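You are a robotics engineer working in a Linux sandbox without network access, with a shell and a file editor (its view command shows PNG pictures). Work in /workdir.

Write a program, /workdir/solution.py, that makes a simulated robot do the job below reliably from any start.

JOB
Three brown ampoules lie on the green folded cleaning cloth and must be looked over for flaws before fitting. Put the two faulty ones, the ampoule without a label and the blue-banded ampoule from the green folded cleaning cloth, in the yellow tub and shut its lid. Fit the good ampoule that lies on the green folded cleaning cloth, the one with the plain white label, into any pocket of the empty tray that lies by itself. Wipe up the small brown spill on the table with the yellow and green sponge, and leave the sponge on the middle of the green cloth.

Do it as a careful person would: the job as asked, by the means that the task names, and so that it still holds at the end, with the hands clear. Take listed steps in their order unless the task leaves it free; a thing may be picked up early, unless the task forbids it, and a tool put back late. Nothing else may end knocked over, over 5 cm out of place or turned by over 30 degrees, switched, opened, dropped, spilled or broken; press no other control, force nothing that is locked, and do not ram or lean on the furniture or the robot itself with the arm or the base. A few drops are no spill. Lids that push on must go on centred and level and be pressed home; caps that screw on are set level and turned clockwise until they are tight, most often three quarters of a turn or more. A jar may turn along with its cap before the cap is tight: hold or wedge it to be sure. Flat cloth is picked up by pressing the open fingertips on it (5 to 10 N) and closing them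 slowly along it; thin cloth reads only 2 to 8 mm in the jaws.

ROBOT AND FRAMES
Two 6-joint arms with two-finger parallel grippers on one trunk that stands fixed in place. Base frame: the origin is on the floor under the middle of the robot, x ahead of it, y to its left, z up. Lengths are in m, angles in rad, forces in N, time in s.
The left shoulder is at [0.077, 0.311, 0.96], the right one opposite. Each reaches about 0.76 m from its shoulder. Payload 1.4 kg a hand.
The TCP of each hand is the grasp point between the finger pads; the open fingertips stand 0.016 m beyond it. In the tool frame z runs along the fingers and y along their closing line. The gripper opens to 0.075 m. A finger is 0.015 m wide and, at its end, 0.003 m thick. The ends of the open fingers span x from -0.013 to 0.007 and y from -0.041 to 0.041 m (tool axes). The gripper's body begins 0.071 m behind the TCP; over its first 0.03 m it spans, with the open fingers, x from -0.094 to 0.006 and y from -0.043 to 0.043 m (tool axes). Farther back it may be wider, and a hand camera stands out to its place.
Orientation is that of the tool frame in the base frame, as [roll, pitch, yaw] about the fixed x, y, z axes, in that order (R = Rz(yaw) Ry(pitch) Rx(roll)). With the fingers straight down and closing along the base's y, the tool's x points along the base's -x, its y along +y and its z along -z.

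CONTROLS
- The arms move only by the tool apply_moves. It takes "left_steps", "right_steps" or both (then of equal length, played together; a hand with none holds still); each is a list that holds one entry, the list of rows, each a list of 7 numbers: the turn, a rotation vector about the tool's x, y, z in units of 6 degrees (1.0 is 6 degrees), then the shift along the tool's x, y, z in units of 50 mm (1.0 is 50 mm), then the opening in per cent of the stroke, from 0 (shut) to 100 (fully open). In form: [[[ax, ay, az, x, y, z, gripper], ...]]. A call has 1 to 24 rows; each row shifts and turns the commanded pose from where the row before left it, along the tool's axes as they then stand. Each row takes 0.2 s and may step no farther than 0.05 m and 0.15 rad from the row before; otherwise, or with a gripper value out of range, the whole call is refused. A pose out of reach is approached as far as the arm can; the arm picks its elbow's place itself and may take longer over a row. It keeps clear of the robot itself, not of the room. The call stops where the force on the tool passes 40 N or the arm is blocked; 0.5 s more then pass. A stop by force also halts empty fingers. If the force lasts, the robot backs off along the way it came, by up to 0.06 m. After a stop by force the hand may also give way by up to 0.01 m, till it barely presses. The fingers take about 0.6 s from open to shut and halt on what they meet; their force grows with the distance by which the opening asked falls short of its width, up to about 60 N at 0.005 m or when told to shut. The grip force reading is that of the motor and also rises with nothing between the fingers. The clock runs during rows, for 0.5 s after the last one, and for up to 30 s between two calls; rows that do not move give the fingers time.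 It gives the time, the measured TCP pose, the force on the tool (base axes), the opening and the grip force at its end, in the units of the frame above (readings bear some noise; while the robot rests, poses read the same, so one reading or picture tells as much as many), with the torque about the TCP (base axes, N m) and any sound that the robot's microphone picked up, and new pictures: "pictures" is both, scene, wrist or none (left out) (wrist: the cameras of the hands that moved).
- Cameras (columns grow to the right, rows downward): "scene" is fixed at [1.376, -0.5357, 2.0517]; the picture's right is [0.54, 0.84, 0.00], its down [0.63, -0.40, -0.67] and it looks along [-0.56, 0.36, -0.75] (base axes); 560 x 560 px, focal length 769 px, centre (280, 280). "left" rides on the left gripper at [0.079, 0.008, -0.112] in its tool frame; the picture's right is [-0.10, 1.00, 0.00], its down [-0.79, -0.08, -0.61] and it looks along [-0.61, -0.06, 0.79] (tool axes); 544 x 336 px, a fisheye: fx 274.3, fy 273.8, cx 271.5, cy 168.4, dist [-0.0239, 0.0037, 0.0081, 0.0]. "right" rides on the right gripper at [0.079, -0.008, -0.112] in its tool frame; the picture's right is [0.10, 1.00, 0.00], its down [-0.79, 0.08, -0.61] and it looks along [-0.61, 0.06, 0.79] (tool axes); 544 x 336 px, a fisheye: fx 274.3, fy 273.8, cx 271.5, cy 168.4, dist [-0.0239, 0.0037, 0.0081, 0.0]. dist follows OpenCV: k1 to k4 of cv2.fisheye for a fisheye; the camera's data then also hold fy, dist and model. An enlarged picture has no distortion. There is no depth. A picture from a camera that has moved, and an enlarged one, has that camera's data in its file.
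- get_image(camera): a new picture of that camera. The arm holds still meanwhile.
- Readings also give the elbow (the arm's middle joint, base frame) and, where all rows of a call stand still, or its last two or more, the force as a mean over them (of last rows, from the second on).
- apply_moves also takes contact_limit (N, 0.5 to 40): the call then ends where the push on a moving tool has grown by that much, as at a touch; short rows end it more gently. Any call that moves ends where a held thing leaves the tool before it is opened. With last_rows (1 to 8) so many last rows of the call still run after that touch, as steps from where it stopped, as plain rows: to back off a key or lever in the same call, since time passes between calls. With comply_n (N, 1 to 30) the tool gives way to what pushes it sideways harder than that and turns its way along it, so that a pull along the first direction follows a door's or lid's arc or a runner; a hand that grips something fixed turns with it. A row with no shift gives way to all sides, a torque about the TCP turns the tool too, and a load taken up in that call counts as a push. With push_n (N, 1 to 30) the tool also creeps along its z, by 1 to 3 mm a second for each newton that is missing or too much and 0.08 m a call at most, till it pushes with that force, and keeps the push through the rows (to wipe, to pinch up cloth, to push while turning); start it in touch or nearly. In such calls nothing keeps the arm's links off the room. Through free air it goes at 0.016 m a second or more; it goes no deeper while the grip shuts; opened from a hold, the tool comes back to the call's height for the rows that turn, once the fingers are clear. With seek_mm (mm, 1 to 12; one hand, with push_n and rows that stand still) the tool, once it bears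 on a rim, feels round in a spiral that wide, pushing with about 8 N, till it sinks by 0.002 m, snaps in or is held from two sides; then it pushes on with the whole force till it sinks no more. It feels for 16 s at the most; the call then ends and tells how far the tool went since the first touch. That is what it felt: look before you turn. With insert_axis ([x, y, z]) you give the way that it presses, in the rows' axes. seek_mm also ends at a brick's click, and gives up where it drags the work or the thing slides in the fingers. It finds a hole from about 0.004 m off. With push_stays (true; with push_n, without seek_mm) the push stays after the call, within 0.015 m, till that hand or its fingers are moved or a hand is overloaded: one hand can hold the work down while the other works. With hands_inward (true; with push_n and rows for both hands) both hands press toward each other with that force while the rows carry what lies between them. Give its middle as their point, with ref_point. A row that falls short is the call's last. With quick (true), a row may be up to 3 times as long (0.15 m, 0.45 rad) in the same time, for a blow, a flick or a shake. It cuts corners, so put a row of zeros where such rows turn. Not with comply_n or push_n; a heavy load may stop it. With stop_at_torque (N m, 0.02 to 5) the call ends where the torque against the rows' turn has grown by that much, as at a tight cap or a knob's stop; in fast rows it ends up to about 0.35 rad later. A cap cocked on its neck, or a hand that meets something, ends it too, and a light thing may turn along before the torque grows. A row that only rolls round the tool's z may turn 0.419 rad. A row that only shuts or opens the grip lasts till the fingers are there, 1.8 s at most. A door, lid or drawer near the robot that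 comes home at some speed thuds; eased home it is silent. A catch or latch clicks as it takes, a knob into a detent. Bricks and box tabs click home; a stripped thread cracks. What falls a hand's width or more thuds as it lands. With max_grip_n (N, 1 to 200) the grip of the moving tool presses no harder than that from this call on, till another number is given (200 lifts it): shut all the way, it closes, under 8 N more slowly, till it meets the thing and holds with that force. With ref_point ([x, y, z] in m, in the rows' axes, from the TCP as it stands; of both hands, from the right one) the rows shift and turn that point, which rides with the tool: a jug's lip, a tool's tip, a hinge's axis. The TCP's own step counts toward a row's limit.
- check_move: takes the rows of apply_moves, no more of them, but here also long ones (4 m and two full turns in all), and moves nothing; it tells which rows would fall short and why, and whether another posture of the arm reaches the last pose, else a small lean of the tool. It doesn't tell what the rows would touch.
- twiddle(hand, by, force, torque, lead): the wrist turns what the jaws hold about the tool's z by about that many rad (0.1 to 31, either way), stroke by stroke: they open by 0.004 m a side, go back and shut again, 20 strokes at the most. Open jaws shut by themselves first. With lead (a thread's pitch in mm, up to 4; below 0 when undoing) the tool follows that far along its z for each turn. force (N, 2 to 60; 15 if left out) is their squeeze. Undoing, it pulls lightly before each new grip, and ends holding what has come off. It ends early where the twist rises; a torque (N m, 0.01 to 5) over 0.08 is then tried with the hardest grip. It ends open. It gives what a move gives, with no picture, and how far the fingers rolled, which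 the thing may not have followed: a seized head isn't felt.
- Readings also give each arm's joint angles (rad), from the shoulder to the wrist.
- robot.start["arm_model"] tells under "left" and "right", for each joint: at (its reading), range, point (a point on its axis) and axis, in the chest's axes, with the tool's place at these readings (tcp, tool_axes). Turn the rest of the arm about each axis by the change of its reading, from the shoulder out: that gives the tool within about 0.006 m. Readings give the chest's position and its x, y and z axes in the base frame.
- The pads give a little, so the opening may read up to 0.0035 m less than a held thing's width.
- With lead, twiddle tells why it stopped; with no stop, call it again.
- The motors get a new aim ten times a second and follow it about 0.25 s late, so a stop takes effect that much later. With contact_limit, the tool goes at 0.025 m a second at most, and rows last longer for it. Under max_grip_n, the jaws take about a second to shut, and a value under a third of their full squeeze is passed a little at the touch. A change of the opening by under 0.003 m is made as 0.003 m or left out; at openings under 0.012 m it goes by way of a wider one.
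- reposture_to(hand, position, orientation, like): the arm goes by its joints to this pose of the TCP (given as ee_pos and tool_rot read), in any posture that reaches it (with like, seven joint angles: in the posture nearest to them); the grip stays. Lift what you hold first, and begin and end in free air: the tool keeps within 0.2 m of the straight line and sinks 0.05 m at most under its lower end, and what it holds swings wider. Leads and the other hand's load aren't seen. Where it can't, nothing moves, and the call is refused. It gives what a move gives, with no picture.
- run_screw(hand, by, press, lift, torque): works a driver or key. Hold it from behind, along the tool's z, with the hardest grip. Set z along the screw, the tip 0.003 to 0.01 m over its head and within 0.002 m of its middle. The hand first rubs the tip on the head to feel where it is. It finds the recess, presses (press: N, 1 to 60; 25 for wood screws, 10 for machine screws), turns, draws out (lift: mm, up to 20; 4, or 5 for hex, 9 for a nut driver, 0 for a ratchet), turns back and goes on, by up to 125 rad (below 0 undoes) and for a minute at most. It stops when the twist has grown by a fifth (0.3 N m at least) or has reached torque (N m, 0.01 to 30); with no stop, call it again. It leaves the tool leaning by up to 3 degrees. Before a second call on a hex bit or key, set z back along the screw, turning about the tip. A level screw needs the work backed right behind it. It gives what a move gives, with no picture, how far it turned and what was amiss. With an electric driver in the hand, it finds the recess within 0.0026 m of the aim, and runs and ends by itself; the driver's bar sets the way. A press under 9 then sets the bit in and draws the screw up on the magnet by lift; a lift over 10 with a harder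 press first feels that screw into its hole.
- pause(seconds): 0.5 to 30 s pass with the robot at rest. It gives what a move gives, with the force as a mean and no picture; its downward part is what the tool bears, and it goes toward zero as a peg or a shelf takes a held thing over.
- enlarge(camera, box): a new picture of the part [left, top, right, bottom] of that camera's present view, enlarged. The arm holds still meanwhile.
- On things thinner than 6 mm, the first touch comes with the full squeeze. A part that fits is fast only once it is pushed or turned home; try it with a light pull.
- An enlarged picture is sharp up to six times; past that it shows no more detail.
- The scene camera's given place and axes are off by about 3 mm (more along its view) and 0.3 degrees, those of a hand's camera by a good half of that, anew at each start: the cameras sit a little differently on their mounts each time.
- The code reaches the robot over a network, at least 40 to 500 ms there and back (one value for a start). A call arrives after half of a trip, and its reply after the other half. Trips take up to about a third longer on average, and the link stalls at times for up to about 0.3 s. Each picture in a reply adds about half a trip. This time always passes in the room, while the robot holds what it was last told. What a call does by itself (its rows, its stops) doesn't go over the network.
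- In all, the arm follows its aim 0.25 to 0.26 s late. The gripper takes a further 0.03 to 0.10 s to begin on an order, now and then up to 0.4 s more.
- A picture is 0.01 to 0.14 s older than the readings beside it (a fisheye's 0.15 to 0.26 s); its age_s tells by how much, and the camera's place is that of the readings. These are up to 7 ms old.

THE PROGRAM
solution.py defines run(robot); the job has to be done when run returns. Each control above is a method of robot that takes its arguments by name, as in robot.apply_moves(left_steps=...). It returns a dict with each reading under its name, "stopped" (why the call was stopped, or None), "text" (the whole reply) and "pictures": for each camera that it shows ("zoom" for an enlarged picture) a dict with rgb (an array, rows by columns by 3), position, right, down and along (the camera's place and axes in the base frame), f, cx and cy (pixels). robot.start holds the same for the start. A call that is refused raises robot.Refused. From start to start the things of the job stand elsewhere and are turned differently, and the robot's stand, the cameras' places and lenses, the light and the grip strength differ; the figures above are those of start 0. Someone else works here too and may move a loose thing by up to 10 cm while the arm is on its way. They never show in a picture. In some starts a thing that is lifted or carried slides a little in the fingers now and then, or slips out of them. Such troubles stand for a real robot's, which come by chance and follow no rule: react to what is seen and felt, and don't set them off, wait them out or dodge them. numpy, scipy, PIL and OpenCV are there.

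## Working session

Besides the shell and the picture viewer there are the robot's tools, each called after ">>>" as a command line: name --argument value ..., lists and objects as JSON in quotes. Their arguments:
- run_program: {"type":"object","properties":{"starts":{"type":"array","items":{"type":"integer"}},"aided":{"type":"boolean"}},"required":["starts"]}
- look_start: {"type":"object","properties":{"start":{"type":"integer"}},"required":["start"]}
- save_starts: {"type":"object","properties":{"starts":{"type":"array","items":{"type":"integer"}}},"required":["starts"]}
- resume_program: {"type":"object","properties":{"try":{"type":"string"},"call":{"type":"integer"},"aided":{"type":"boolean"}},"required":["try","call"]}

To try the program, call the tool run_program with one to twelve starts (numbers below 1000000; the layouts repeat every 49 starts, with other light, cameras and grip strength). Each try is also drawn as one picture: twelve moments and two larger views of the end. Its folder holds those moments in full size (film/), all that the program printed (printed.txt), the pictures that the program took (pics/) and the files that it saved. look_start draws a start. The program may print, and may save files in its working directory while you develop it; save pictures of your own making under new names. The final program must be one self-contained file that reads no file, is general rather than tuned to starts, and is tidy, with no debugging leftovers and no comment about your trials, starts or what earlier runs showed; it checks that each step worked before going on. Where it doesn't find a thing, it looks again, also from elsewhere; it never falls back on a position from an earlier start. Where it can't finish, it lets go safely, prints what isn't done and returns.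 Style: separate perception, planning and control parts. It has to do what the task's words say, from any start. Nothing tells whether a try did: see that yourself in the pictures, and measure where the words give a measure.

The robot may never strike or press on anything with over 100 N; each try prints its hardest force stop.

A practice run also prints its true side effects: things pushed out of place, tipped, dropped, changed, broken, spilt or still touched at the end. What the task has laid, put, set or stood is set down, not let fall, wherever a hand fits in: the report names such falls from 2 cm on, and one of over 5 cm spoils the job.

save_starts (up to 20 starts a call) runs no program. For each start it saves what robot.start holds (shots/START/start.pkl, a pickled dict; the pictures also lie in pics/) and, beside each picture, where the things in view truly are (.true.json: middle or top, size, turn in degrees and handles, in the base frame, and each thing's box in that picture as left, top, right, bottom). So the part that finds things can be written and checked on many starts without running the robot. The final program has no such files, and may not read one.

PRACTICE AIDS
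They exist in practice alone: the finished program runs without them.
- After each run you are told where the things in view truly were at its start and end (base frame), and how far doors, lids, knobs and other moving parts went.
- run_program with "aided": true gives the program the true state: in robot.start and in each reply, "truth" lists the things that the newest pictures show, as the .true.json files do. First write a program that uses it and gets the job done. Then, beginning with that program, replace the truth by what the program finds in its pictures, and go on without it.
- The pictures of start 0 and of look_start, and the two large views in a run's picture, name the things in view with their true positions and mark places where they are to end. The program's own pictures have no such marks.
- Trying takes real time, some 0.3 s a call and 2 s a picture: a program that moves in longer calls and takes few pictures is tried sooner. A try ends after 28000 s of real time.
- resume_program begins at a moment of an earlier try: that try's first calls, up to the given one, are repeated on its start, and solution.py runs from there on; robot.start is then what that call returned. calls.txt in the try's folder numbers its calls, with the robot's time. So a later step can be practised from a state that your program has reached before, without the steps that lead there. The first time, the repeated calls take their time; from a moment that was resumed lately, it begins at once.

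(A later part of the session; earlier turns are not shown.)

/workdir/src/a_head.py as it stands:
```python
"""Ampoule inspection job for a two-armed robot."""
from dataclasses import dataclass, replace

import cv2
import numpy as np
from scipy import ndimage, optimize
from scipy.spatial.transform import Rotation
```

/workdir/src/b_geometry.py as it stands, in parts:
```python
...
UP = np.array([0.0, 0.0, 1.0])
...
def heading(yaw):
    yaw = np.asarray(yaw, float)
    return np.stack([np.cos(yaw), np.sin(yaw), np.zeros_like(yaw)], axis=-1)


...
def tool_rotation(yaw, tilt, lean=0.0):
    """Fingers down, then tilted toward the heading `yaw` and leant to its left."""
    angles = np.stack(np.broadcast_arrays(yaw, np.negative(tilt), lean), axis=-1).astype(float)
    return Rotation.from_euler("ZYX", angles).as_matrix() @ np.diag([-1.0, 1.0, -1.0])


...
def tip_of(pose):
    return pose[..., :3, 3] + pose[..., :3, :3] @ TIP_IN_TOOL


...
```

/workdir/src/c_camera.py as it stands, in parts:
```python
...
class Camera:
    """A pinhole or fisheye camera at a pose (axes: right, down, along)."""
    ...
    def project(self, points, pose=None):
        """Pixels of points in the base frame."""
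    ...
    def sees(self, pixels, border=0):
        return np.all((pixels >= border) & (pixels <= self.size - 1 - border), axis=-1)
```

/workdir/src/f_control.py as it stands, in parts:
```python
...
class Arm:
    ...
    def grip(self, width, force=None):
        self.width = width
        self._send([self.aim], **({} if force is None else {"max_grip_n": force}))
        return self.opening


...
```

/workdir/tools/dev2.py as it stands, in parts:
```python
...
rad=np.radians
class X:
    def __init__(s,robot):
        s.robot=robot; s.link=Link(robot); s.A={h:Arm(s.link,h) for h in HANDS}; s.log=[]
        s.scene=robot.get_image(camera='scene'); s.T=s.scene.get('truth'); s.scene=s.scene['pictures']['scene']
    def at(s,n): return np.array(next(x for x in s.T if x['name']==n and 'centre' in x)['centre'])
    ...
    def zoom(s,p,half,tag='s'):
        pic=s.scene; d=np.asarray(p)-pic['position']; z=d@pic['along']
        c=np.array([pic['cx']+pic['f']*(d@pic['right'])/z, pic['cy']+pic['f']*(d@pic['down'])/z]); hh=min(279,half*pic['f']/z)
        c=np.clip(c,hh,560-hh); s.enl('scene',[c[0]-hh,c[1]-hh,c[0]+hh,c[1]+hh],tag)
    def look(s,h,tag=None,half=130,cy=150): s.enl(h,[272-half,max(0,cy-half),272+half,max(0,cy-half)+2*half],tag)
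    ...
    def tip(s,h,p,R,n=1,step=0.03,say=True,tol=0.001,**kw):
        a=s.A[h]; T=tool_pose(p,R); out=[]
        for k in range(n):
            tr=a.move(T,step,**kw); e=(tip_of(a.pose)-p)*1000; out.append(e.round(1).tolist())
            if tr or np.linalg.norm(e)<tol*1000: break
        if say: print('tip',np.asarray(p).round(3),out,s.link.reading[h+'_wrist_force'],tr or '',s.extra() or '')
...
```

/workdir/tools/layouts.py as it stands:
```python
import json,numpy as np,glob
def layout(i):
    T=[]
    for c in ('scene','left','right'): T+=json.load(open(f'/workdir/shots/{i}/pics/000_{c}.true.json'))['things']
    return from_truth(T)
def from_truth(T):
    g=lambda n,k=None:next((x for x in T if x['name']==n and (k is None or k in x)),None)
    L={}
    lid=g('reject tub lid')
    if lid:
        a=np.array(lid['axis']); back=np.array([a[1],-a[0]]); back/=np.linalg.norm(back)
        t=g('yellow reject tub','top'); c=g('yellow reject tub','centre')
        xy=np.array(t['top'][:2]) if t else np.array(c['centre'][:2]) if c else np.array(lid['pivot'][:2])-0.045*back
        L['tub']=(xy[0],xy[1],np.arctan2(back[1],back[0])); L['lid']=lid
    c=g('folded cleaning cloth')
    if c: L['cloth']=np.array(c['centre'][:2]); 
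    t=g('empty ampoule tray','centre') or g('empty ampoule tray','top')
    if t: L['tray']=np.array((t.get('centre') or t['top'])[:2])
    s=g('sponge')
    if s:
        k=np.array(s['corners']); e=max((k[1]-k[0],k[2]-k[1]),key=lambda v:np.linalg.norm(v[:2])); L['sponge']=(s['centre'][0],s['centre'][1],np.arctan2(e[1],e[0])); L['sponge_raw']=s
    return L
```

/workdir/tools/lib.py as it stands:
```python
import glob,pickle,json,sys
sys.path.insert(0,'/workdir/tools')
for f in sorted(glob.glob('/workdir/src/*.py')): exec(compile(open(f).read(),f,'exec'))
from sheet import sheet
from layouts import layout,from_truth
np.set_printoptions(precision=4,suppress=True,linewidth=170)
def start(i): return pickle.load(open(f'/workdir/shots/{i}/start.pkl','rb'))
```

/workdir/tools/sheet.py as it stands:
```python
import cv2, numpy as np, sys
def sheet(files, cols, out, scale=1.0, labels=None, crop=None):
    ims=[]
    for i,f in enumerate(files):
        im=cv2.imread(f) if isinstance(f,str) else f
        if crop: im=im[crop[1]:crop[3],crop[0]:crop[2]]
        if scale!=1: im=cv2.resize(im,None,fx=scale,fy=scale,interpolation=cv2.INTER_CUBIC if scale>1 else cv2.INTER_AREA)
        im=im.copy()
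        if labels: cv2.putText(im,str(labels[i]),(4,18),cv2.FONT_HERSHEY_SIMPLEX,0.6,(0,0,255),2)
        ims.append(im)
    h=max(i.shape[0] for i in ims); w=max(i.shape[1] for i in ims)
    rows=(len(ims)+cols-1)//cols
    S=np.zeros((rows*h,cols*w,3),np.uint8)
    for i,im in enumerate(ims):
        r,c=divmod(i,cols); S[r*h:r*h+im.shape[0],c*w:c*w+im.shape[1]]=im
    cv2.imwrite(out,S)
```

>>> run_program --starts '[39,13,23]' --aided true

```text
start 39: the program ran to its end; ended at 79 s after 101 calls; force stops 0; side effects: sponge was laid on the spill, not wiped over it; picture: runs/013_start39/film.png
truly, at the start (base frame, m): unlabelled ampoule middle [0.396, 0.22, 0.745], turned -90.0 degrees; blue-banded ampoule middle [0.396, 0.17, 0.745], turned -90.0 degrees; reject tub lid middle [0.477, -0.046, 0.856], turned to 120.2 degrees (shut 0.0, open 125.0); ampoule middle [0.396, 0.115, 0.745], turned -90.0 degrees; empty ampoule tray top [0.34, -0.03, 0.721], turned -90.0 degrees; sponge middle [0.455, -0.184, 0.736]; folded cleaning cloth middle [0.39, 0.17, 0.73], turned -90.0 degrees; empty ampoule tray middle [0.34, -0.03, 0.723], turned -90.0 degrees; yellow reject tub middle [0.548, -0.047, 0.767], turned 89.0 degrees
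truly, at the end (base frame, m): unlabelled ampoule middle [0.345, 0.012, 0.728], turned -93.0 degrees; yellow reject tub top [0.547, -0.047, 0.723], turned 89.0 degrees; blue-banded ampoule middle [0.343, -0.027, 0.728], turned -86.0 degrees; reject tub lid middle [0.477, -0.046, 0.856], turned to 120.2 degrees (shut 0.0, open 125.0); ampoule middle [0.34, -0.066, 0.728], turned -61.0 degrees; empty ampoule tray top [0.341, -0.034, 0.721], turned -90.0 degrees; sponge middle [0.455, -0.184, 0.736]; folded cleaning cloth middle [0.391, 0.171, 0.73], turned -90.0 degrees; empty ampoule tray middle [0.341, -0.034, 0.723], turned -90.0 degrees; yellow reject tub middle [0.548, -0.047, 0.767], turned 89.0 degrees; carton side panel middle [0.653, -0.073, 0.721], turned to 86.0 degrees (shut 86.0, open 0.0); carton front panel middle [0.678, -0.071, 0.722], turned to 86.0 degrees (shut 86.0, open 0.0); carton end flap middle [0.689, 0.013, 0.721], turned to 90.0 degrees (shut 0.0, open 92.0); empty ampoule tray middle [0.685, 0.14, 0.744], turned -93.0 degrees; flat medicine carton middle [0.695, -0.07, 0.72], turned -86.0 degrees; empty ampoule tray middle [0.685, 0.14, 0.737], turned -93.0 degrees
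truly, parts that move: reject tub lid turns from 0 (shut) to 125 (open) degrees: 120.2 at the start, 120.2 to 120.2 on the way, 120.2 at the end; carton side panel turns from 86 (shut) to 0 (open) degrees: 1.2 at the start, 1.2 to 86 on the way, 86 at the end; carton end flap turns from 0 (shut) to 92 (open) degrees: 90 at the start, 90 to 90 on the way, 90 at the end; carton front panel turns from 86 (shut) to 0 (open) degrees: 1.2 at the start, 1.2 to 86 on the way, 86 at the end; carton side panel turns from 86 (shut) to 0 (open) degrees: 86 at the start, 86 to 86 on the way, 86 at the end; carton end flap turns from 0 (shut) to 92 (open) degrees: 90 at the start, 90 to 90 on the way, 90 at the end; carton end flap turns from 0 (shut) to 92 (open) degrees: 90 at the start, 90 to 90 on the way, 90 at the end; carton side panel turns from 86 (shut) to 0 (open) degrees: 86 at the start, 86 to 86 on the way, 86 at the end
tip [0.388 0.115 0.737] [[0.4, 0.5, 8.8]] [-5.1, 2.0, 11.4]  
grip 0.0095
ampoule want -2 before [-2.  -0.5 10. ] -91.0 55 -90.0
     after [-1.  -0.5  5. ] -72.0 58 -90.0 [0.341, -0.032, 0.723]
tip [0.388 0.17  0.737] [[-3.9, 0.5, 8.0]] [-3.7, 1.4, 12.4]  
grip 0.0093
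blue-banded ampoule want 2 before [ 2.  -0.5  9. ] -88.0 43 -90.0
     after [2.  0.5 5. ] -86.0 44 -90.0 [0.341, -0.034, 0.723]
tip [0.388 0.22  0.737] [[-3.5, -0.8, 7.2]] [-2.9, -0.5, 13.6]  
grip 0.0095
unlabelled ampoule want 4 before [ 4.  -0.5 10. ] -88.0 16 -90.0
     after [4.  0.5 5. ] -93.0 39 -90.0 [0.341, -0.034, 0.723]

start 13: the program ran to its end; ended at 91 s after 104 calls; force stops 0; side effects: sponge was laid on the spill, not wiped over it; picture: runs/013_start13/film.png
truly, at the start (base frame, m): unlabelled ampoule middle [0.396, 0.22, 0.745], turned -90.0 degrees; yellow reject tub top [0.585, -0.04, 0.723], turned -84.0 degrees; blue-banded ampoule middle [0.396, 0.17, 0.745], turned -90.0 degrees; reject tub lid middle [0.655, -0.032, 0.856], turned to 120.2 degrees (shut 0.0, open 125.0); ampoule middle [0.396, 0.115, 0.745], turned -90.0 degrees; empty ampoule tray top [0.34, -0.03, 0.721], turned -90.0 degrees; sponge middle [0.548, -0.211, 0.736]; folded cleaning cloth middle [0.39, 0.17, 0.73], turned -90.0 degrees; empty ampoule tray middle [0.34, -0.03, 0.723], turned -90.0 degrees; yellow reject tub middle [0.584, -0.04, 0.767], turned -84.0 degrees
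truly, at the end (base frame, m): unlabelled ampoule middle [0.339, 0.019, 0.728], turned 102.0 degrees; yellow reject tub top [0.585, -0.04, 0.723], turned -84.0 degrees; blue-banded ampoule middle [0.341, -0.02, 0.726], turned 91.0 degrees; reject tub lid middle [0.655, -0.032, 0.856], turned to 120.2 degrees (shut 0.0, open 125.0); ampoule middle [0.338, -0.061, 0.728], turned -87.0 degrees; empty ampoule tray top [0.34, -0.027, 0.721], turned -90.0 degrees; sponge middle [0.548, -0.211, 0.736]; folded cleaning cloth middle [0.392, 0.166, 0.73], turned -90.0 degrees; empty ampoule tray middle [0.34, -0.027, 0.723], turned -90.0 degrees; yellow reject tub middle [0.584, -0.04, 0.767], turned -84.0 degrees; carton side panel middle [0.653, -0.073, 0.721], turned to 86.0 degrees (shut 86.0, open 0.0); carton end flap middle [0.689, 0.013, 0.721], turned to 90.0 degrees (shut 0.0, open 92.0); carton front panel middle [0.678, -0.071, 0.722], turned to 86.0 degrees (shut 86.0, open 0.0); empty ampoule tray middle [0.685, 0.14, 0.744], turned -93.0 degrees; empty ampoule tray middle [0.685, 0.14, 0.737], turned -93.0 degrees; empty ampoule tray middle [0.685, 0.14, 0.73], turned -93.0 degrees
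truly, parts that move: reject tub lid turns from 0 (shut) to 125 (open) degrees: 120.2 at the start, 120.2 to 120.2 on the way, 120.2 at the end; carton side panel turns from 86 (shut) to 0 (open) degrees: 1.2 at the start, 1.2 to 86 on the way, 86 at the end; carton end flap turns from 0 (shut) to 92 (open) degrees: 90 at the start, 90 to 90 on the way, 90 at the end; carton front panel turns from 86 (shut) to 0 (open) degrees: 1.2 at the start, 1.2 to 86 on the way, 86 at the end; carton side panel turns from 86 (shut) to 0 (open) degrees: 86 at the start, 86 to 86 on the way, 86 at the end; carton end flap turns from 0 (shut) to 92 (open) degrees: 90 at the start, 90 to 90 on the way, 90 at the end; carton end flap turns from 0 (shut) to 92 (open) degrees: 90 at the start, 90 to 90 on the way, 90 at the end; carton side panel turns from 86 (shut) to 0 (open) degrees: 86 at the start, 86 to 86 on the way, 86 at the end
tip [0.388 0.115 0.737] [[-2.5, 2.7, 1.7]] [0.0, -1.5, 5.9]  
grip 0.0093
ampoule want -3 before [-3.   1.5  9. ] -89.0 30 -90.0
     after [-2.   0.5  5. ] -85.0 30 -90.0 [0.34, -0.03, 0.723]
tip [0.388 0.17  0.737] [[-0.7, 0.7, 1.0]] [-2.2, 1.0, 6.8]  
grip 0.0096
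blue-banded ampoule want 3 before [3.  1.5 8. ] 90.0 157 -90.0
     after [0.  0.5 3. ] 91.0 119 -90.0 [0.341, -0.028, 0.723]
tip [0.388 0.22  0.737] [[-3.0, 0.7, 0.3]] [-3.8, 0.2, 9.6]  
grip 0.0093
unlabelled ampoule want -1.5 before [-2.   1.5  8. ] 94.0 117 -90.0
     after [-1.   0.5  5. ] 102.0 126 -90.0 [0.34, -0.027, 0.723]

start 23: the program ran to its end; ended at 95 s after 103 calls; force stops 0; side effects: sponge was laid on the spill, not wiped over it; picture: runs/013_start23/film.png
truly, at the start (base frame, m): unlabelled ampoule middle [0.396, 0.22, 0.745], turned -90.0 degrees; blue-banded ampoule middle [0.396, 0.17, 0.745], turned -90.0 degrees; reject tub lid middle [0.62, -0.001, 0.856], turned to 120.2 degrees (shut 0.0, open 125.0); ampoule middle [0.396, 0.115, 0.745], turned -90.0 degrees; empty ampoule tray top [0.34, -0.03, 0.721], turned -90.0 degrees; sponge middle [0.549, -0.202, 0.736]; folded cleaning cloth middle [0.39, 0.17, 0.73], turned -90.0 degrees; empty ampoule tray middle [0.34, -0.03, 0.723], turned -90.0 degrees; yellow reject tub middle [0.55, -0.011, 0.767], turned -82.0 degrees
truly, at the end (base frame, m): unlabelled ampoule middle [0.341, 0.015, 0.726], turned -90.0 degrees; yellow reject tub top [0.551, -0.011, 0.723], turned -82.0 degrees; blue-banded ampoule middle [0.345, -0.024, 0.728], turned -91.0 degrees; reject tub lid middle [0.62, -0.001, 0.856], turned to 120.2 degrees (shut 0.0, open 125.0); ampoule middle [0.337, -0.062, 0.728], turned -65.0 degrees; empty ampoule tray top [0.34, -0.031, 0.721], turned -90.0 degrees; sponge middle [0.549, -0.202, 0.736]; folded cleaning cloth middle [0.392, 0.167, 0.73], turned -90.0 degrees; empty ampoule tray middle [0.34, -0.031, 0.723], turned -90.0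 degrees; yellow reject tub middle [0.55, -0.011, 0.767], turned -82.0 degrees; carton side panel middle [0.653, -0.073, 0.721], turned to 86.0 degrees (shut 86.0, open 0.0); carton front panel middle [0.678, -0.071, 0.722], turned to 86.0 degrees (shut 86.0, open 0.0); carton end flap middle [0.689, 0.013, 0.721], turned to 90.0 degrees (shut 0.0, open 92.0); empty ampoule tray middle [0.685, 0.14, 0.744], turned -93.0 degrees; empty ampoule tray middle [0.685, 0.14, 0.737], turned -93.0 degrees; empty ampoule tray middle [0.685, 0.14, 0.73], turned -93.0 degrees
truly, parts that move: reject tub lid turns from 0 (shut) to 125 (open) degrees: 120.2 at the start, 120.2 to 120.2 on the way, 120.2 at the end; carton side panel turns from 86 (shut) to 0 (open) degrees: 1.2 at the start, 1.2 to 86 on the way, 86 at the end; carton end flap turns from 0 (shut) to 92 (open) degrees: 90 at the start, 90 to 90 on the way, 90 at the end; carton front panel turns from 86 (shut) to 0 (open) degrees: 1.2 at the start, 1.2 to 86 on the way, 86 at the end; carton side panel turns from 86 (shut) to 0 (open) degrees: 86 at the start, 86 to 86 on the way, 86 at the end; carton end flap turns from 0 (shut) to 92 (open) degrees: 90 at the start, 90 to 90 on the way, 90 at the end; carton end flap turns from 0 (shut) to 92 (open) degrees: 90 at the start, 90 to 90 on the way, 90 at the end; carton end flap turns from 0 (shut) to 92 (open) degrees: 0 at the start, 0 to 0 on the way, 0 at the end
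tip [0.388 0.115 0.737] [[-1.5, 1.7, 1.6]] [-1.1, 0.9, 5.7]  
grip 0.0094
ampoule want -4 before [-4.  -0.5  8. ] -87.0 59 -90.0
     after [-3.   0.5  5. ] -65.0 68 -90.0 [0.34, -0.03, 0.723]
tip [0.388 0.17  0.737] [[-3.2, 1.3, 0.9]] [-1.6, 0.7, 5.8]  
grip 0.0094
blue-banded ampoule want 5 before [5.  1.5 9. ] -89.0 28 -90.0
     after [5.  0.5 5. ] -91.0 22 -90.0 [0.34, -0.031, 0.723]
tip [0.388 0.22  0.737] [[-2.2, 0.4, 0.1]] [-2.2, -0.5, 4.9]  
grip 0.0094
unlabelled ampoule want 2.5 before [ 2.  -0.5 10. ] -89.0 11 -90.0
     after [1.  0.5 3. ] -90.0 22 -90.0 [0.34, -0.031, 0.723]
```

```bash
cd /workdir && cat > /tmp/exp.py <<'E'
def go(x):
    L=from_truth(x.T); h='left'; A=x.A[h]
    x.tip('right',[0.25,-0.5,1.0],tool_rotation(0,0),say=False)
    def T(*n):
        t=x.robot.get_image(camera='left')['truth']
        return [next((k for k in t if k['name']==m and 'centre' in k and k['centre'][0]<0.6),None) for m in n]
    offs={39:((3,0),(5,1.5),(7,-1.5)),13:((4,0),(2,-2),(6,2))}
    offs=offs[39 if abs(L['tub'][1]+0.047)<0.003 else 13]
    R=tool_rotation(0,rad(12)); R2=tool_rotation(0,rad(28))
    def rel(name,py):
        a,t=T(name,'empty ampoule tray'); return (np.array(a['centre'])-t['centre']-[0,py,0])*1000,np.array(t['centre'])
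    for name,off,py in zip(('ampoule','blue-banded ampoule','unlabelled ampoule'),offs,(-0.0325,0.0065,0.0455)):
        c=np.array([L['cloth'][0]+0.006,L['cloth'][1]+{'a':-0.055,'b':0,'u':0.05}[name[0]],0])+[-0.005,0,0]
        A.width=0.028
        x.tip(h,c+[0,0,0.82],R,say=False); x.tip(h,c+[0,0,0.765],R,n=2,say=False)
        x.tip(h,c+[0,0,0.738],R,step=0.01,say=False); A.grip(0,15); print(name,'in hand',(np.array(T(name)[0]['centre'])-tip_of(A.pose))*1000)
        x.tip(h,c+[0,0,0.79],R,say=False); x.look(h,'lift',55,150)
        p=np.array([L['tray'][0]-0.002,L['tray'][1]+py,0.79]); x.tip(h,p,R2,say=False); p[2]=0.75; x.tip(h,p,R2,say=False)
        for z in (19,17,17):
            e=(np.array([*off,z])-rel(name,py)[0])/1000
            if z==17 and np.abs(e[:2]).max()<0.0008: break
            x.tip(h,tip_of(A.pose)+e,R2,say=False)
        x.look(h,'over',150,150); print('  want',off,'over',*rel(name,py))
        p=tip_of(A.pose)
        for dz in (0.006,0.010,0.013):
            x.tip(h,p-[0,0,dz],R2,step=0.004); print('     ',*rel(name,py))
        x.look(h,'down',55,150); x.zoom(p,0.04)
        p=tip_of(A.pose)
        for d in ([-0.003,0,0.0015],[-0.008,0,0.002]):
            x.tip(h,p+d,R2,step=0.004); print('     ',*rel(name,py))
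        x.look(h,'drag',55,150); x.zoom(p,0.04)
        A.grip(0.016); x.tip(h,tip_of(A.pose)+[0,0,0.02],R2,say=False); A.grip(0.05)
        x.look(h,'afterz',55,130); print('  AFTER',*rel(name,py))
        x.tip(h,tip_of(A.pose)+[0,0,0.05],R2,say=False)
E
cat src/a_head.py src/b_geometry.py src/f_control.py tools/dev2.py /tmp/exp.py > solution.py
```

```text
(no output)
```

>>> run_program --starts '[39,13]' --aided true

```text
start 39: the program ran to its end; ended at 93 s after 116 calls; force stops 0; side effects: sponge was laid on the spill, not wiped over it; picture: runs/014_start39/film.png
truly, at the start (base frame, m): unlabelled ampoule middle [0.396, 0.22, 0.745], turned -90.0 degrees; blue-banded ampoule middle [0.396, 0.17, 0.745], turned -90.0 degrees; reject tub lid middle [0.477, -0.046, 0.856], turned to 120.2 degrees (shut 0.0, open 125.0); ampoule middle [0.396, 0.115, 0.745], turned -90.0 degrees; empty ampoule tray top [0.34, -0.03, 0.721], turned -90.0 degrees; sponge middle [0.455, -0.184, 0.736]; folded cleaning cloth middle [0.39, 0.17, 0.73], turned -90.0 degrees; empty ampoule tray middle [0.34, -0.03, 0.723], turned -90.0 degrees; yellow reject tub middle [0.548, -0.047, 0.767], turned 89.0 degrees
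truly, at the end (base frame, m): unlabelled ampoule middle [0.344, 0.009, 0.728], turned -84.0 degrees; yellow reject tub top [0.547, -0.047, 0.723], turned 89.0 degrees; blue-banded ampoule middle [0.341, -0.018, 0.726], turned -90.0 degrees; reject tub lid middle [0.477, -0.046, 0.856], turned to 120.2 degrees (shut 0.0, open 125.0); ampoule middle [0.34, -0.07, 0.726], turned -90.0 degrees; empty ampoule tray top [0.34, -0.038, 0.721], turned -90.0 degrees; sponge middle [0.455, -0.184, 0.736]; folded cleaning cloth middle [0.391, 0.173, 0.73], turned -90.0 degrees; empty ampoule tray middle [0.34, -0.038, 0.723], turned -90.0 degrees; yellow reject tub middle [0.548, -0.047, 0.767], turned 89.0 degrees; carton side panel middle [0.653, -0.073, 0.721], turned to 86.0 degrees (shut 86.0, open 0.0); carton front panel middle [0.678, -0.071, 0.722], turned to 86.0 degrees (shut 86.0, open 0.0); carton end flap middle [0.689, 0.013, 0.721], turned to 90.0 degrees (shut 0.0, open 92.0); empty ampoule tray middle [0.685, 0.14, 0.744], turned -93.0 degrees; flat medicine carton middle [0.695, -0.07, 0.72], turned -86.0 degrees; empty ampoule tray middle [0.685, 0.14, 0.737], turned -93.0 degrees
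truly, parts that move: reject tub lid turns from 0 (shut) to 125 (open) degrees: 120.2 at the start, 120.2 to 120.2 on the way, 120.2 at the end; carton side panel turns from 86 (shut) to 0 (open) degrees: 1.2 at the start, 1.2 to 86 on the way, 86 at the end; carton end flap turns from 0 (shut) to 92 (open) degrees: 90 at the start, 90 to 90 on the way, 90 at the end; carton front panel turns from 86 (shut) to 0 (open) degrees: 1.2 at the start, 1.2 to 86 on the way, 86 at the end; carton side panel turns from 86 (shut) to 0 (open) degrees: 86 at the start, 86 to 86 on the way, 86 at the end; carton end flap turns from 0 (shut) to 92 (open) degrees: 90 at the start, 90 to 90 on the way, 90 at the end; carton end flap turns from 0 (shut) to 92 (open) degrees: 90 at the start, 90 to 90 on the way, 90 at the end; carton side panel turns from 86 (shut) to 0 (open) degrees: 86 at the start, 86 to 86 on the way, 86 at the end
ampoule in hand [4.7629 9.1041 4.0452]
  want (3, 0) over [ 3.  -2.5 17. ] [ 0.34  -0.03   0.723]
tip [ 0.333 -0.083  0.736] [[1.1, -1.1, 2.2]] [-0.2, -2.6, 2.2]  
      [ 3.  -1.5 14. ] [ 0.34  -0.032  0.723]
tip [ 0.333 -0.083  0.732] [[0.2, -1.8, 5.5]] [-0.1, -0.2, 6.2]  
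      [ 3.  -1.5 13. ] [ 0.34  -0.032  0.723]
tip [ 0.333 -0.083  0.729] [[1.1, -1.2, 8.1]] [-2.0, 3.6, 7.6]  
      [ 4.  -2.5 13. ] [ 0.34  -0.032  0.723]
tip [ 0.331 -0.085  0.738] [[-0.3, 0.8, 0.7]] [0.0, 1.3, 0.8]  
      [ 2.   0.5 15. ] [ 0.34  -0.032  0.723]
tip [ 0.326 -0.085  0.739] [[1.3, -0.2, 0.3]] [2.9, -2.7, -0.7]  
      [-1.  -0.5 14. ] [ 0.339 -0.032  0.723]
  AFTER [ 0.  -0.5  3. ] [ 0.339 -0.032  0.723]
blue-banded ampoule in hand [7.3585 7.7483 4.0675]
  want (5, 1.5) over [ 3.   2.5 16. ] [ 0.339 -0.031  0.723]
tip [ 0.331 -0.039  0.733] [[-1.3, -0.2, 3.0]] [-1.0, 1.3, 4.6]  
      [ 3.   1.5 13. ] [ 0.339 -0.03   0.723]
tip [ 0.331 -0.039  0.729] [[2.2, -1.9, 6.1]] [-4.3, 6.0, 9.4]  
      [ 3.   1.5 13. ] [ 0.342 -0.032  0.723]
tip [ 0.331 -0.039  0.726] [[2.2, -2.3, 8.7]] [-1.1, -0.5, 10.7]  
      [ 3.   1.5 13. ] [ 0.342 -0.032  0.723]
tip [ 0.33  -0.042  0.736] [[1.3, -1.9, 0.6]] [3.2, -2.9, -0.7]  
      [ 3.   1.5 13. ] [ 0.342 -0.032  0.723]
tip [ 0.325 -0.042  0.737] [[1.1, 1.0, 0.5]] [2.8, -4.1, -1.1]  
      [ 1.   2.5 14. ] [ 0.339 -0.03   0.723]
  AFTER [1.  5.5 8. ] [ 0.338 -0.033  0.723]
unlabelled ampoule in hand [10.2683  5.5525  3.7904]
  want (7, -1.5) over [ 7.  -1.5 17. ] [ 0.338 -0.033  0.723]
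tip [ 0.331 -0.006  0.734] [[-0.5, 1.7, 2.0]] [-2.7, 3.5, 5.8]  
      [ 6.  -0.5 14. ] [ 0.338 -0.033  0.723]
tip [ 0.331 -0.006  0.73 ] [[1.8, -3.4, 6.3]] [-1.3, 1.9, 6.0]  
      [ 6.  -0.5 14. ] [ 0.342 -0.037  0.723]
tip [ 0.331 -0.006  0.727] [[3.1, -2.1, 8.4]] [-3.5, 1.3, 10.1]  
      [ 5.  -0.5 14. ] [ 0.343 -0.037  0.723]
tip [ 0.331 -0.008  0.736] [[0.5, -0.8, 0.0]] [-2.9, 3.8, 1.7]  
      [ 5.   0.5 14. ] [ 0.341 -0.037  0.723]
tip [ 0.326 -0.008  0.737] [[2.9, 0.5, 0.3]] [3.4, -2.0, -1.4]  
      [ 4.   1.5 14. ] [ 0.34  -0.036  0.723]
  AFTER [4.  1.5 5. ] [ 0.34  -0.038  0.723]

start 13: the program ran to its end; ended at 105 s after 116 calls; force stops 0; side effects: sponge was laid on the spill, not wiped over it; picture: runs/014_start13/film.png
truly, at the start (base frame, m): unlabelled ampoule middle [0.396, 0.22, 0.745], turned -90.0 degrees; yellow reject tub top [0.585, -0.04, 0.723], turned -84.0 degrees; blue-banded ampoule middle [0.396, 0.17, 0.745], turned -90.0 degrees; reject tub lid middle [0.655, -0.032, 0.856], turned to 120.2 degrees (shut 0.0, open 125.0); ampoule middle [0.396, 0.115, 0.745], turned -90.0 degrees; empty ampoule tray top [0.34, -0.03, 0.721], turned -90.0 degrees; sponge middle [0.548, -0.211, 0.736]; folded cleaning cloth middle [0.39, 0.17, 0.73], turned -90.0 degrees; empty ampoule tray middle [0.34, -0.03, 0.723], turned -90.0 degrees; yellow reject tub middle [0.584, -0.04, 0.767], turned -84.0 degrees
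truly, at the end (base frame, m): unlabelled ampoule middle [0.336, 0.014, 0.726], turned -90.0 degrees; yellow reject tub top [0.585, -0.04, 0.723], turned -84.0 degrees; blue-banded ampoule middle [0.335, -0.025, 0.726], turned -90.0 degrees; reject tub lid middle [0.655, -0.032, 0.856], turned to 120.2 degrees (shut 0.0, open 125.0); ampoule middle [0.336, -0.064, 0.726], turned -90.0 degrees; empty ampoule tray top [0.336, -0.032, 0.721], turned -90.0 degrees; sponge middle [0.548, -0.211, 0.736]; folded cleaning cloth middle [0.391, 0.167, 0.73], turned -90.0 degrees; empty ampoule tray middle [0.336, -0.032, 0.723], turned -90.0 degrees; yellow reject tub middle [0.584, -0.04, 0.767], turned -84.0 degrees; carton side panel middle [0.653, -0.073, 0.721], turned to 86.0 degrees (shut 86.0, open 0.0); carton front panel middle [0.678, -0.071, 0.722], turned to 86.0 degrees (shut 86.0, open 0.0); carton end flap middle [0.689, 0.013, 0.721], turned to 90.0 degrees (shut 0.0, open 92.0); empty ampoule tray middle [0.685, 0.14, 0.744], turned -93.0 degrees; empty ampoule tray middle [0.685, 0.14, 0.737], turned -93.0 degrees; empty ampoule tray middle [0.685, 0.14, 0.73], turned -93.0 degrees
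truly, parts that move: reject tub lid turns from 0 (shut) to 125 (open) degrees: 120.2 at the start, 120.2 to 120.2 on the way, 120.2 at the end; carton side panel turns from 86 (shut) to 0 (open) degrees: 1.2 at the start, 1.2 to 86 on the way, 86 at the end; carton end flap turns from 0 (shut) to 92 (open) degrees: 90 at the start, 90 to 90 on the way, 90 at the end; carton front panel turns from 86 (shut) to 0 (open) degrees: 1.2 at the start, 1.2 to 86 on the way, 86 at the end; carton end flap turns from 0 (shut) to 92 (open) degrees: 90 at the start, 90 to 90 on the way, 90 at the end; carton end flap turns from 0 (shut) to 92 (open) degrees: 90 at the start, 90 to 90 on the way, 90 at the end; carton end flap turns from 0 (shut) to 92 (open) degrees: 0 at the start, 0 to 0 on the way, 0 at the end; carton side panel turns from 86 (shut) to 0 (open) degrees: 86 at the start, 86 to 86 on the way, 86 at the end
ampoule in hand [ 8.2077 -4.9729  5.6739]
  want (4, 0) over [ 5.  -1.5 19. ] [ 0.34  -0.03   0.723]
tip [ 0.341 -0.058  0.73 ] [[-0.4, 0.5, 0.7]] [-0.8, 3.4, 3.1]  
      [ 5.  -0.5 13. ] [ 0.34  -0.03   0.723]
tip [ 0.341 -0.058  0.726] [[0.3, -0.6, 2.1]] [-2.1, 4.4, 5.3]  
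      [ 5.  -0.5 13. ] [ 0.341 -0.031  0.723]
tip [ 0.341 -0.058  0.723] [[2.5, 0.1, 5.1]] [-1.6, 1.5, 4.5]  
      [ 5.  -0.5 13. ] [ 0.341 -0.032  0.723]
tip [ 0.341 -0.058  0.729] [[0.2, 1.0, -0.4]] [1.9, -3.7, -2.9]  
      [ 4.   0.5 13. ] [ 0.341 -0.031  0.723]
tip [ 0.336 -0.058  0.73 ] [[-0.1, 1.5, -0.8]] [1.9, -3.0, -2.0]  
      [ 0.   1.5 13. ] [ 0.34  -0.031  0.723]
  AFTER [ 0.  -0.5  3. ] [ 0.34  -0.031  0.723]
blue-banded ampoule in hand [ 9.4597 -3.3186  5.9652]
  want (2, -2) over [ 0.   1.5 13. ] [ 0.34  -0.031  0.723]
tip [ 0.336 -0.017  0.723] [[0.9, -0.1, 4.4]] [0.8, -0.7, 5.6]  
      [-1.   2.5 12. ] [ 0.341 -0.032  0.723]
tip [ 0.336 -0.017  0.719] [[2.2, 0.5, 8.1]] [-1.8, 2.3, 9.8]  
      [ 0.   1.5 12. ] [ 0.341 -0.032  0.723]
tip [ 0.336 -0.017  0.716] [[1.3, -1.2, 10.7]] [-3.9, 4.8, 11.6]  
      [-1.   1.5 12. ] [ 0.342 -0.032  0.723]
tip [ 0.334 -0.018  0.728] [[1.5, 0.2, -0.3]] [-0.3, 2.6, -0.3]  
      [-1.   1.5 12. ] [ 0.341 -0.032  0.723]
tip [ 0.329 -0.018  0.728] [[0.0, 0.3, -0.4]] [1.7, -2.8, -1.4]  
      [-3.   1.5 12. ] [ 0.336 -0.032  0.723]
  AFTER [-1.   0.5  3. ] [ 0.336 -0.032  0.723]
unlabelled ampoule in hand [ 8.5594 -1.6546  6.4663]
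  want (6, 2) over [ 4.   3.5 15. ] [ 0.336 -0.032  0.723]
tip [0.337 0.023 0.724] [[0.2, 0.4, 2.5]] [-0.5, -0.4, 6.6]  
      [ 5.   1.5 12. ] [ 0.336 -0.03   0.723]
tip [0.337 0.023 0.72 ] [[1.5, 0.1, 6.0]] [-3.2, 3.5, 9.0]  
      [ 6.   1.5 12. ] [ 0.336 -0.03   0.723]
tip [0.337 0.023 0.717] [[2.4, -1.9, 8.8]] [-2.5, 2.5, 11.2]  
      [ 5.   1.5 12. ] [ 0.338 -0.032  0.723]
tip [0.337 0.021 0.727] [[1.5, 0.3, -0.4]] [-1.6, 3.7, 1.2]  
      [ 5.   1.5 12. ] [ 0.337 -0.031  0.723]
tip [0.332 0.021 0.727] [[0.0, 0.0, -0.5]] [2.5, -1.7, -2.3]  
      [-1.   1.5 12. ] [ 0.336 -0.032  0.723]
  AFTER [0.  0.5 3. ] [ 0.336 -0.032  0.723]
```

```bash
cd /workdir && python - <<'E'
import pickle,sys; sys.path.insert(0,'tools')
from sheet import sheet
A=pickle.load(open('runs/014_start39/log.pkl','rb')); B=pickle.load(open('runs/014_start13/log.pkl','rb'))
ims=A[2:7]+A[9:14]+B[2:7]
sheet([l['pic']['rgb'][...,::-1] for l in ims],5,'view/a.png',scale=0.6,labels=[l['tag'] for l in ims])
E
```

```text
(no output)
```

View /workdir/view/a.png

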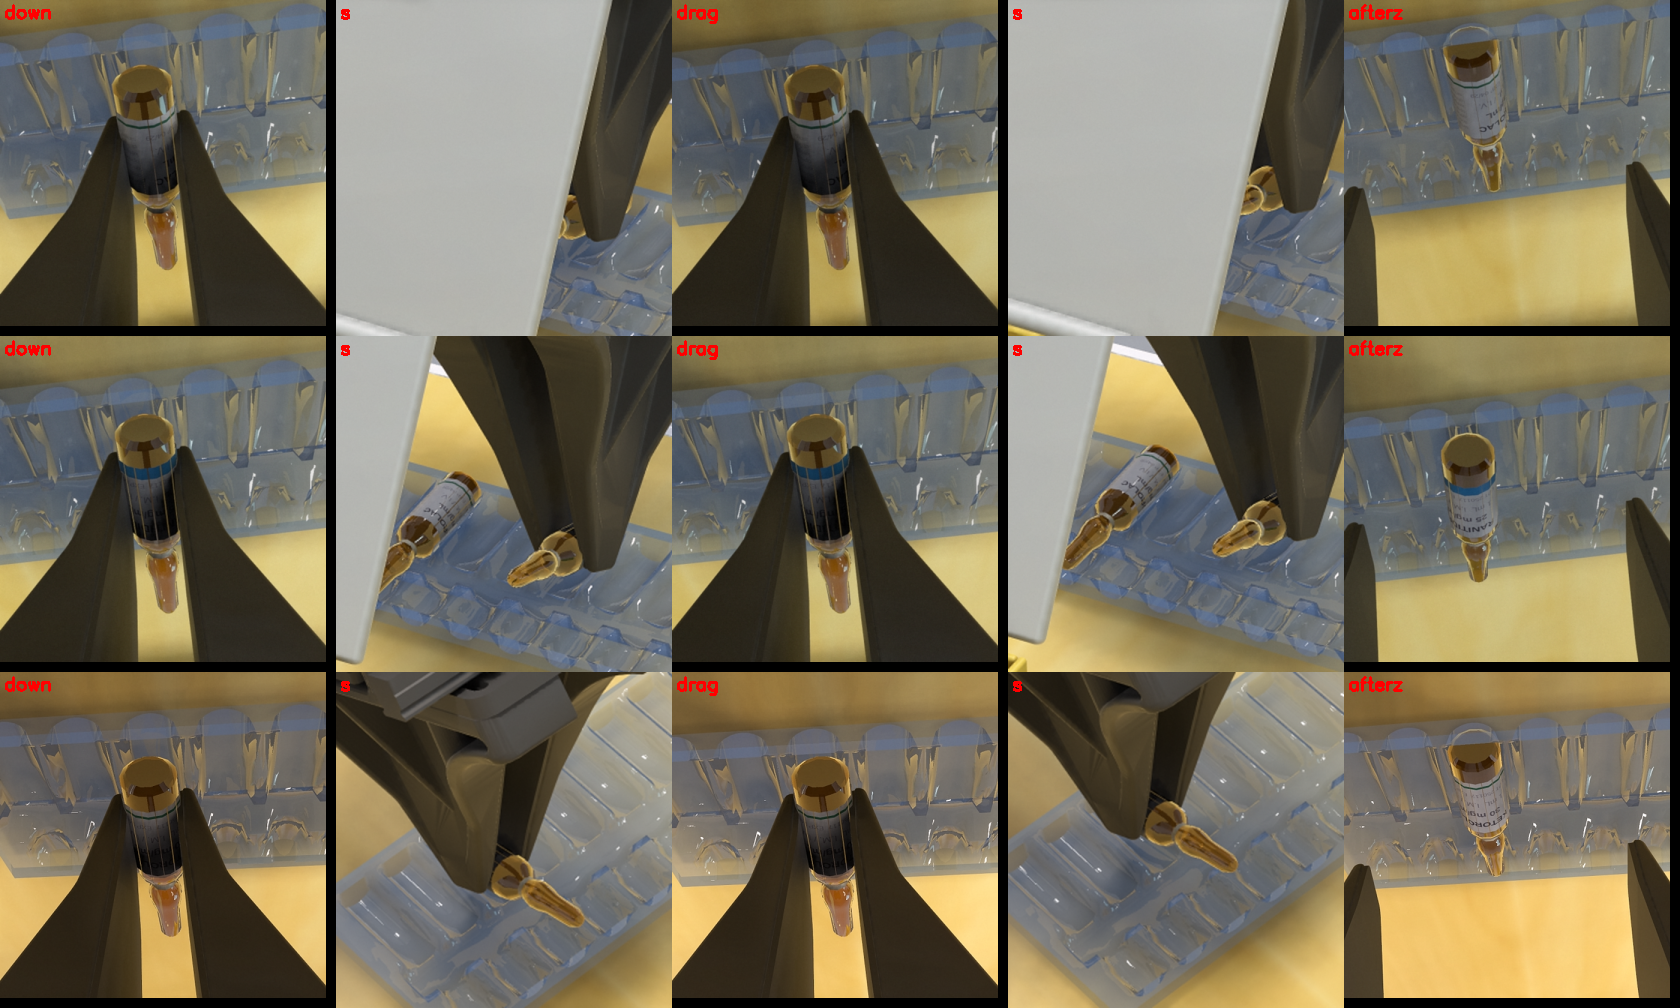

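```bash
cd /workdir && cat > /tmp/col.py <<'E'
import sys; sys.path.insert(0,'/workdir/tools')
from lib import *
rng=np.random.default_rng(0)
S={}
def samp(cam,im,P):
    uv=cam.project(P); uv=uv[cam.sees(uv)].round().astype(int); return im[uv[:,1],uv[:,0]]
for i in range(49):
    s=start(i); L=layout(i); p=s['pictures']['scene']; cam=Camera(p); im=cv2.GaussianBlur(p['rgb'].astype(np.float32),(0,0),0.6)+4
    g=np.stack(np.meshgrid(np.arange(0.3,0.7,0.005),np.arange(-0.5,0.5,0.005),[0.72]),-1).reshape(-1,3)
    v=samp(cam,im,g); w=v[(v[:,0]>v[:,1])&(v[:,2]<0.75*v[:,1])&(v[:,0]>100)&(v[:,0]<255)]
    im=im/np.median(w,0)*[1.13,1,0.61]; 
    def add(n,P): S.setdefault(n,[]).append(samp(cam,im,P))
    def rect(c,yaw,h,z,n=150): 
        q=rng.uniform(-1,1,(n,2))*h; return np.c_[c[0]+q[:,0]*np.cos(yaw)-q[:,1]*np.sin(yaw),c[1]+q[:,0]*np.sin(yaw)+q[:,1]*np.cos(yaw),np.full(n,z)]
    add('wood',rect((L['tray'][0]+0.02,L['cloth'][1]+0.2),0,(0.05,0.08),0.72)); 
    add('cloth',rect(L['cloth'],0,(0.07,0.07),0.74)); add('tray',rect(L['tray'],0,(0.025,0.065),0.727)); add('spill',rect(L['tray']+[0.005,-0.17],0,(0.01,0.01),0.72))
    add('sponge',rect(L['sponge'],L['sponge'][2],(0.038,0.024),0.752)); add('tub',np.r_[rect(L['tub'],L['tub'][2],(0.038,0.05),0.73,75),rect(L['tub'],L['tub'][2],(0.038,0.05),0.80,75)])
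    b=heading(L['tub'][2]); a=heading(L['tub'][2]+np.pi/2); r=rng.uniform(0.03,0.08,(150,1)); add('lid',np.array([*L['tub'][:2],0.815])+0.045*b+r*(0.5*b+0.866*UP)+rng.uniform(-0.045,0.045,(150,1))*a)
col=dict(wood=(0,200,255),cloth=(0,200,0),tray=(255,150,0),spill=(0,80,255),sponge=(0,80,0),tub=(0,0,120),lid=(120,120,120))
fig=np.full((800,1500,3),255,np.uint8)
for n,v in S.items():
    v=np.concatenate(v); r=np.log(v[:,0]/v[:,1]); b=np.log(v[:,2]/v[:,1]); l=v[:,1]
    print(n.ljust(7),'r',np.percentile(r,[5,25,50,75,95]).round(2),'b',np.percentile(b,[5,25,50,75,95]).round(2),'lum',np.percentile(l,[5,25,50,75,95]).round(2))
    for x,y,z in list(zip(r,b,l))[::2]:
        cv2.circle(fig,(int(500+x*450),int(150-y*300)),1,col[n],-1); cv2.circle(fig,(int(850+z*450),int(150-y*300)),1,col[n],-1)
for t in np.arange(-2,0.5,0.25): cv2.putText(fig,'%.2f'%t,(0,int(150-t*300)),0,0.5,(0,0,0))
for t in np.arange(-1,0.8,0.25): cv2.putText(fig,'%.2f'%t,(int(500+t*450),15),0,0.5,(0,0,0))
for t in np.arange(0.25,1.4,0.25): cv2.putText(fig,'%.2f'%t,(int(850+t*450),35),0,0.5,(0,0,0))
cv2.imwrite('/workdir/view/a.png',cv2.resize(fig,None,fx=0.8,fy=0.8,interpolation=cv2.INTER_AREA))
E
python /tmp/col.py
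```

```text
wood    r [0.08 0.1  0.12 0.14 0.17] b [-0.64 -0.54 -0.46 -0.4  -0.34] lum [0.87 0.95 1.01 1.06 1.15]
cloth   r [-0.6  -0.56 -0.52 -0.47 -0.01] b [-0.58 -0.53 -0.5  -0.45 -0.25] lum [0.47 0.61 0.67 0.72 0.79]
tray    r [-0.02 -0.01  0.01  0.02  0.07] b [-0.3  -0.17 -0.13 -0.1  -0.05] lum [0.64 0.73 0.79 0.84 0.92]
spill   r [-0.02  0.19  0.25  0.27  0.29] b [-0.96 -0.89 -0.83 -0.63 -0.03] lum [0.54 0.68 0.72 0.78 0.98]
sponge  r [-0.55 -0.48 -0.4  -0.33 -0.02] b [-0.5  -0.41 -0.36 -0.28 -0.18] lum [0.47 0.52 0.55 0.6  0.74]
tub     r [0.06 0.15 0.19 0.23 0.27] b [-1.57 -1.21 -1.03 -0.75 -0.23] lum [0.36 0.5  0.62 0.71 0.9 ]
lid     r [-0.02 -0.01 -0.    0.01  0.1 ] b [-0.33 -0.11 -0.07 -0.04 -0.02] lum [0.66 0.81 0.89 0.96 1.05]
```

View /workdir/view/a.png

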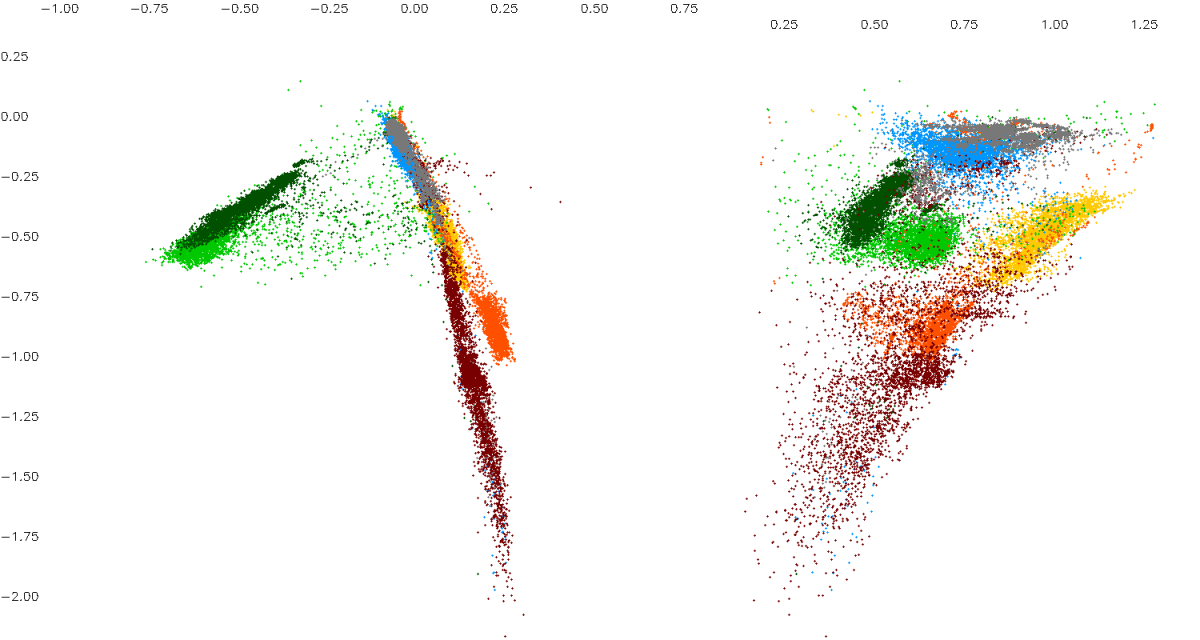

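```bash
cd /workdir && cat > /tmp/v.py <<'E'
import sys; sys.path.insert(0,'/workdir/tools')
from lib import *
A=pickle.load(open('runs/013_start39/log.pkl','rb')); B=pickle.load(open('runs/014_start13/log.pkl','rb')); C=pickle.load(open('runs/013_start23/log.pkl','rb'))
print([(i,l['tag']) for i,l in enumerate(A)][:11])
ims=[A[1],C[21],A[3],A[6],B[4],C[8]]; out=[[],[],[]]
for l in ims:
    im=l['pic']['rgb'][60:500,130:410]; f=cv2.GaussianBlur(im.astype(np.float32),(0,0),0.7)+4
    r=np.log(f[...,0]/f[...,1]); b=np.log(f[...,2]/f[...,1])
    cm=lambda v:cv2.applyColorMap(np.clip(v*255,0,255).astype(np.uint8),cv2.COLORMAP_TURBO)
    out[0].append(im[...,::-1]); out[1].append(cm((r+0.8)/1.6)); out[2].append(cm(-b/1.6))
sheet(sum(out,[]),6,'view/a.png',scale=0.85)
E
python /tmp/v.py
```

```text
[(0, 'pre'), (1, 'down'), (2, 'held'), (3, 'lift'), (4, 'tray'), (5, 'over'), (6, 'overz'), (7, 'after'), (8, 'afterz'), (9, 's'), (10, 'pre')]
```

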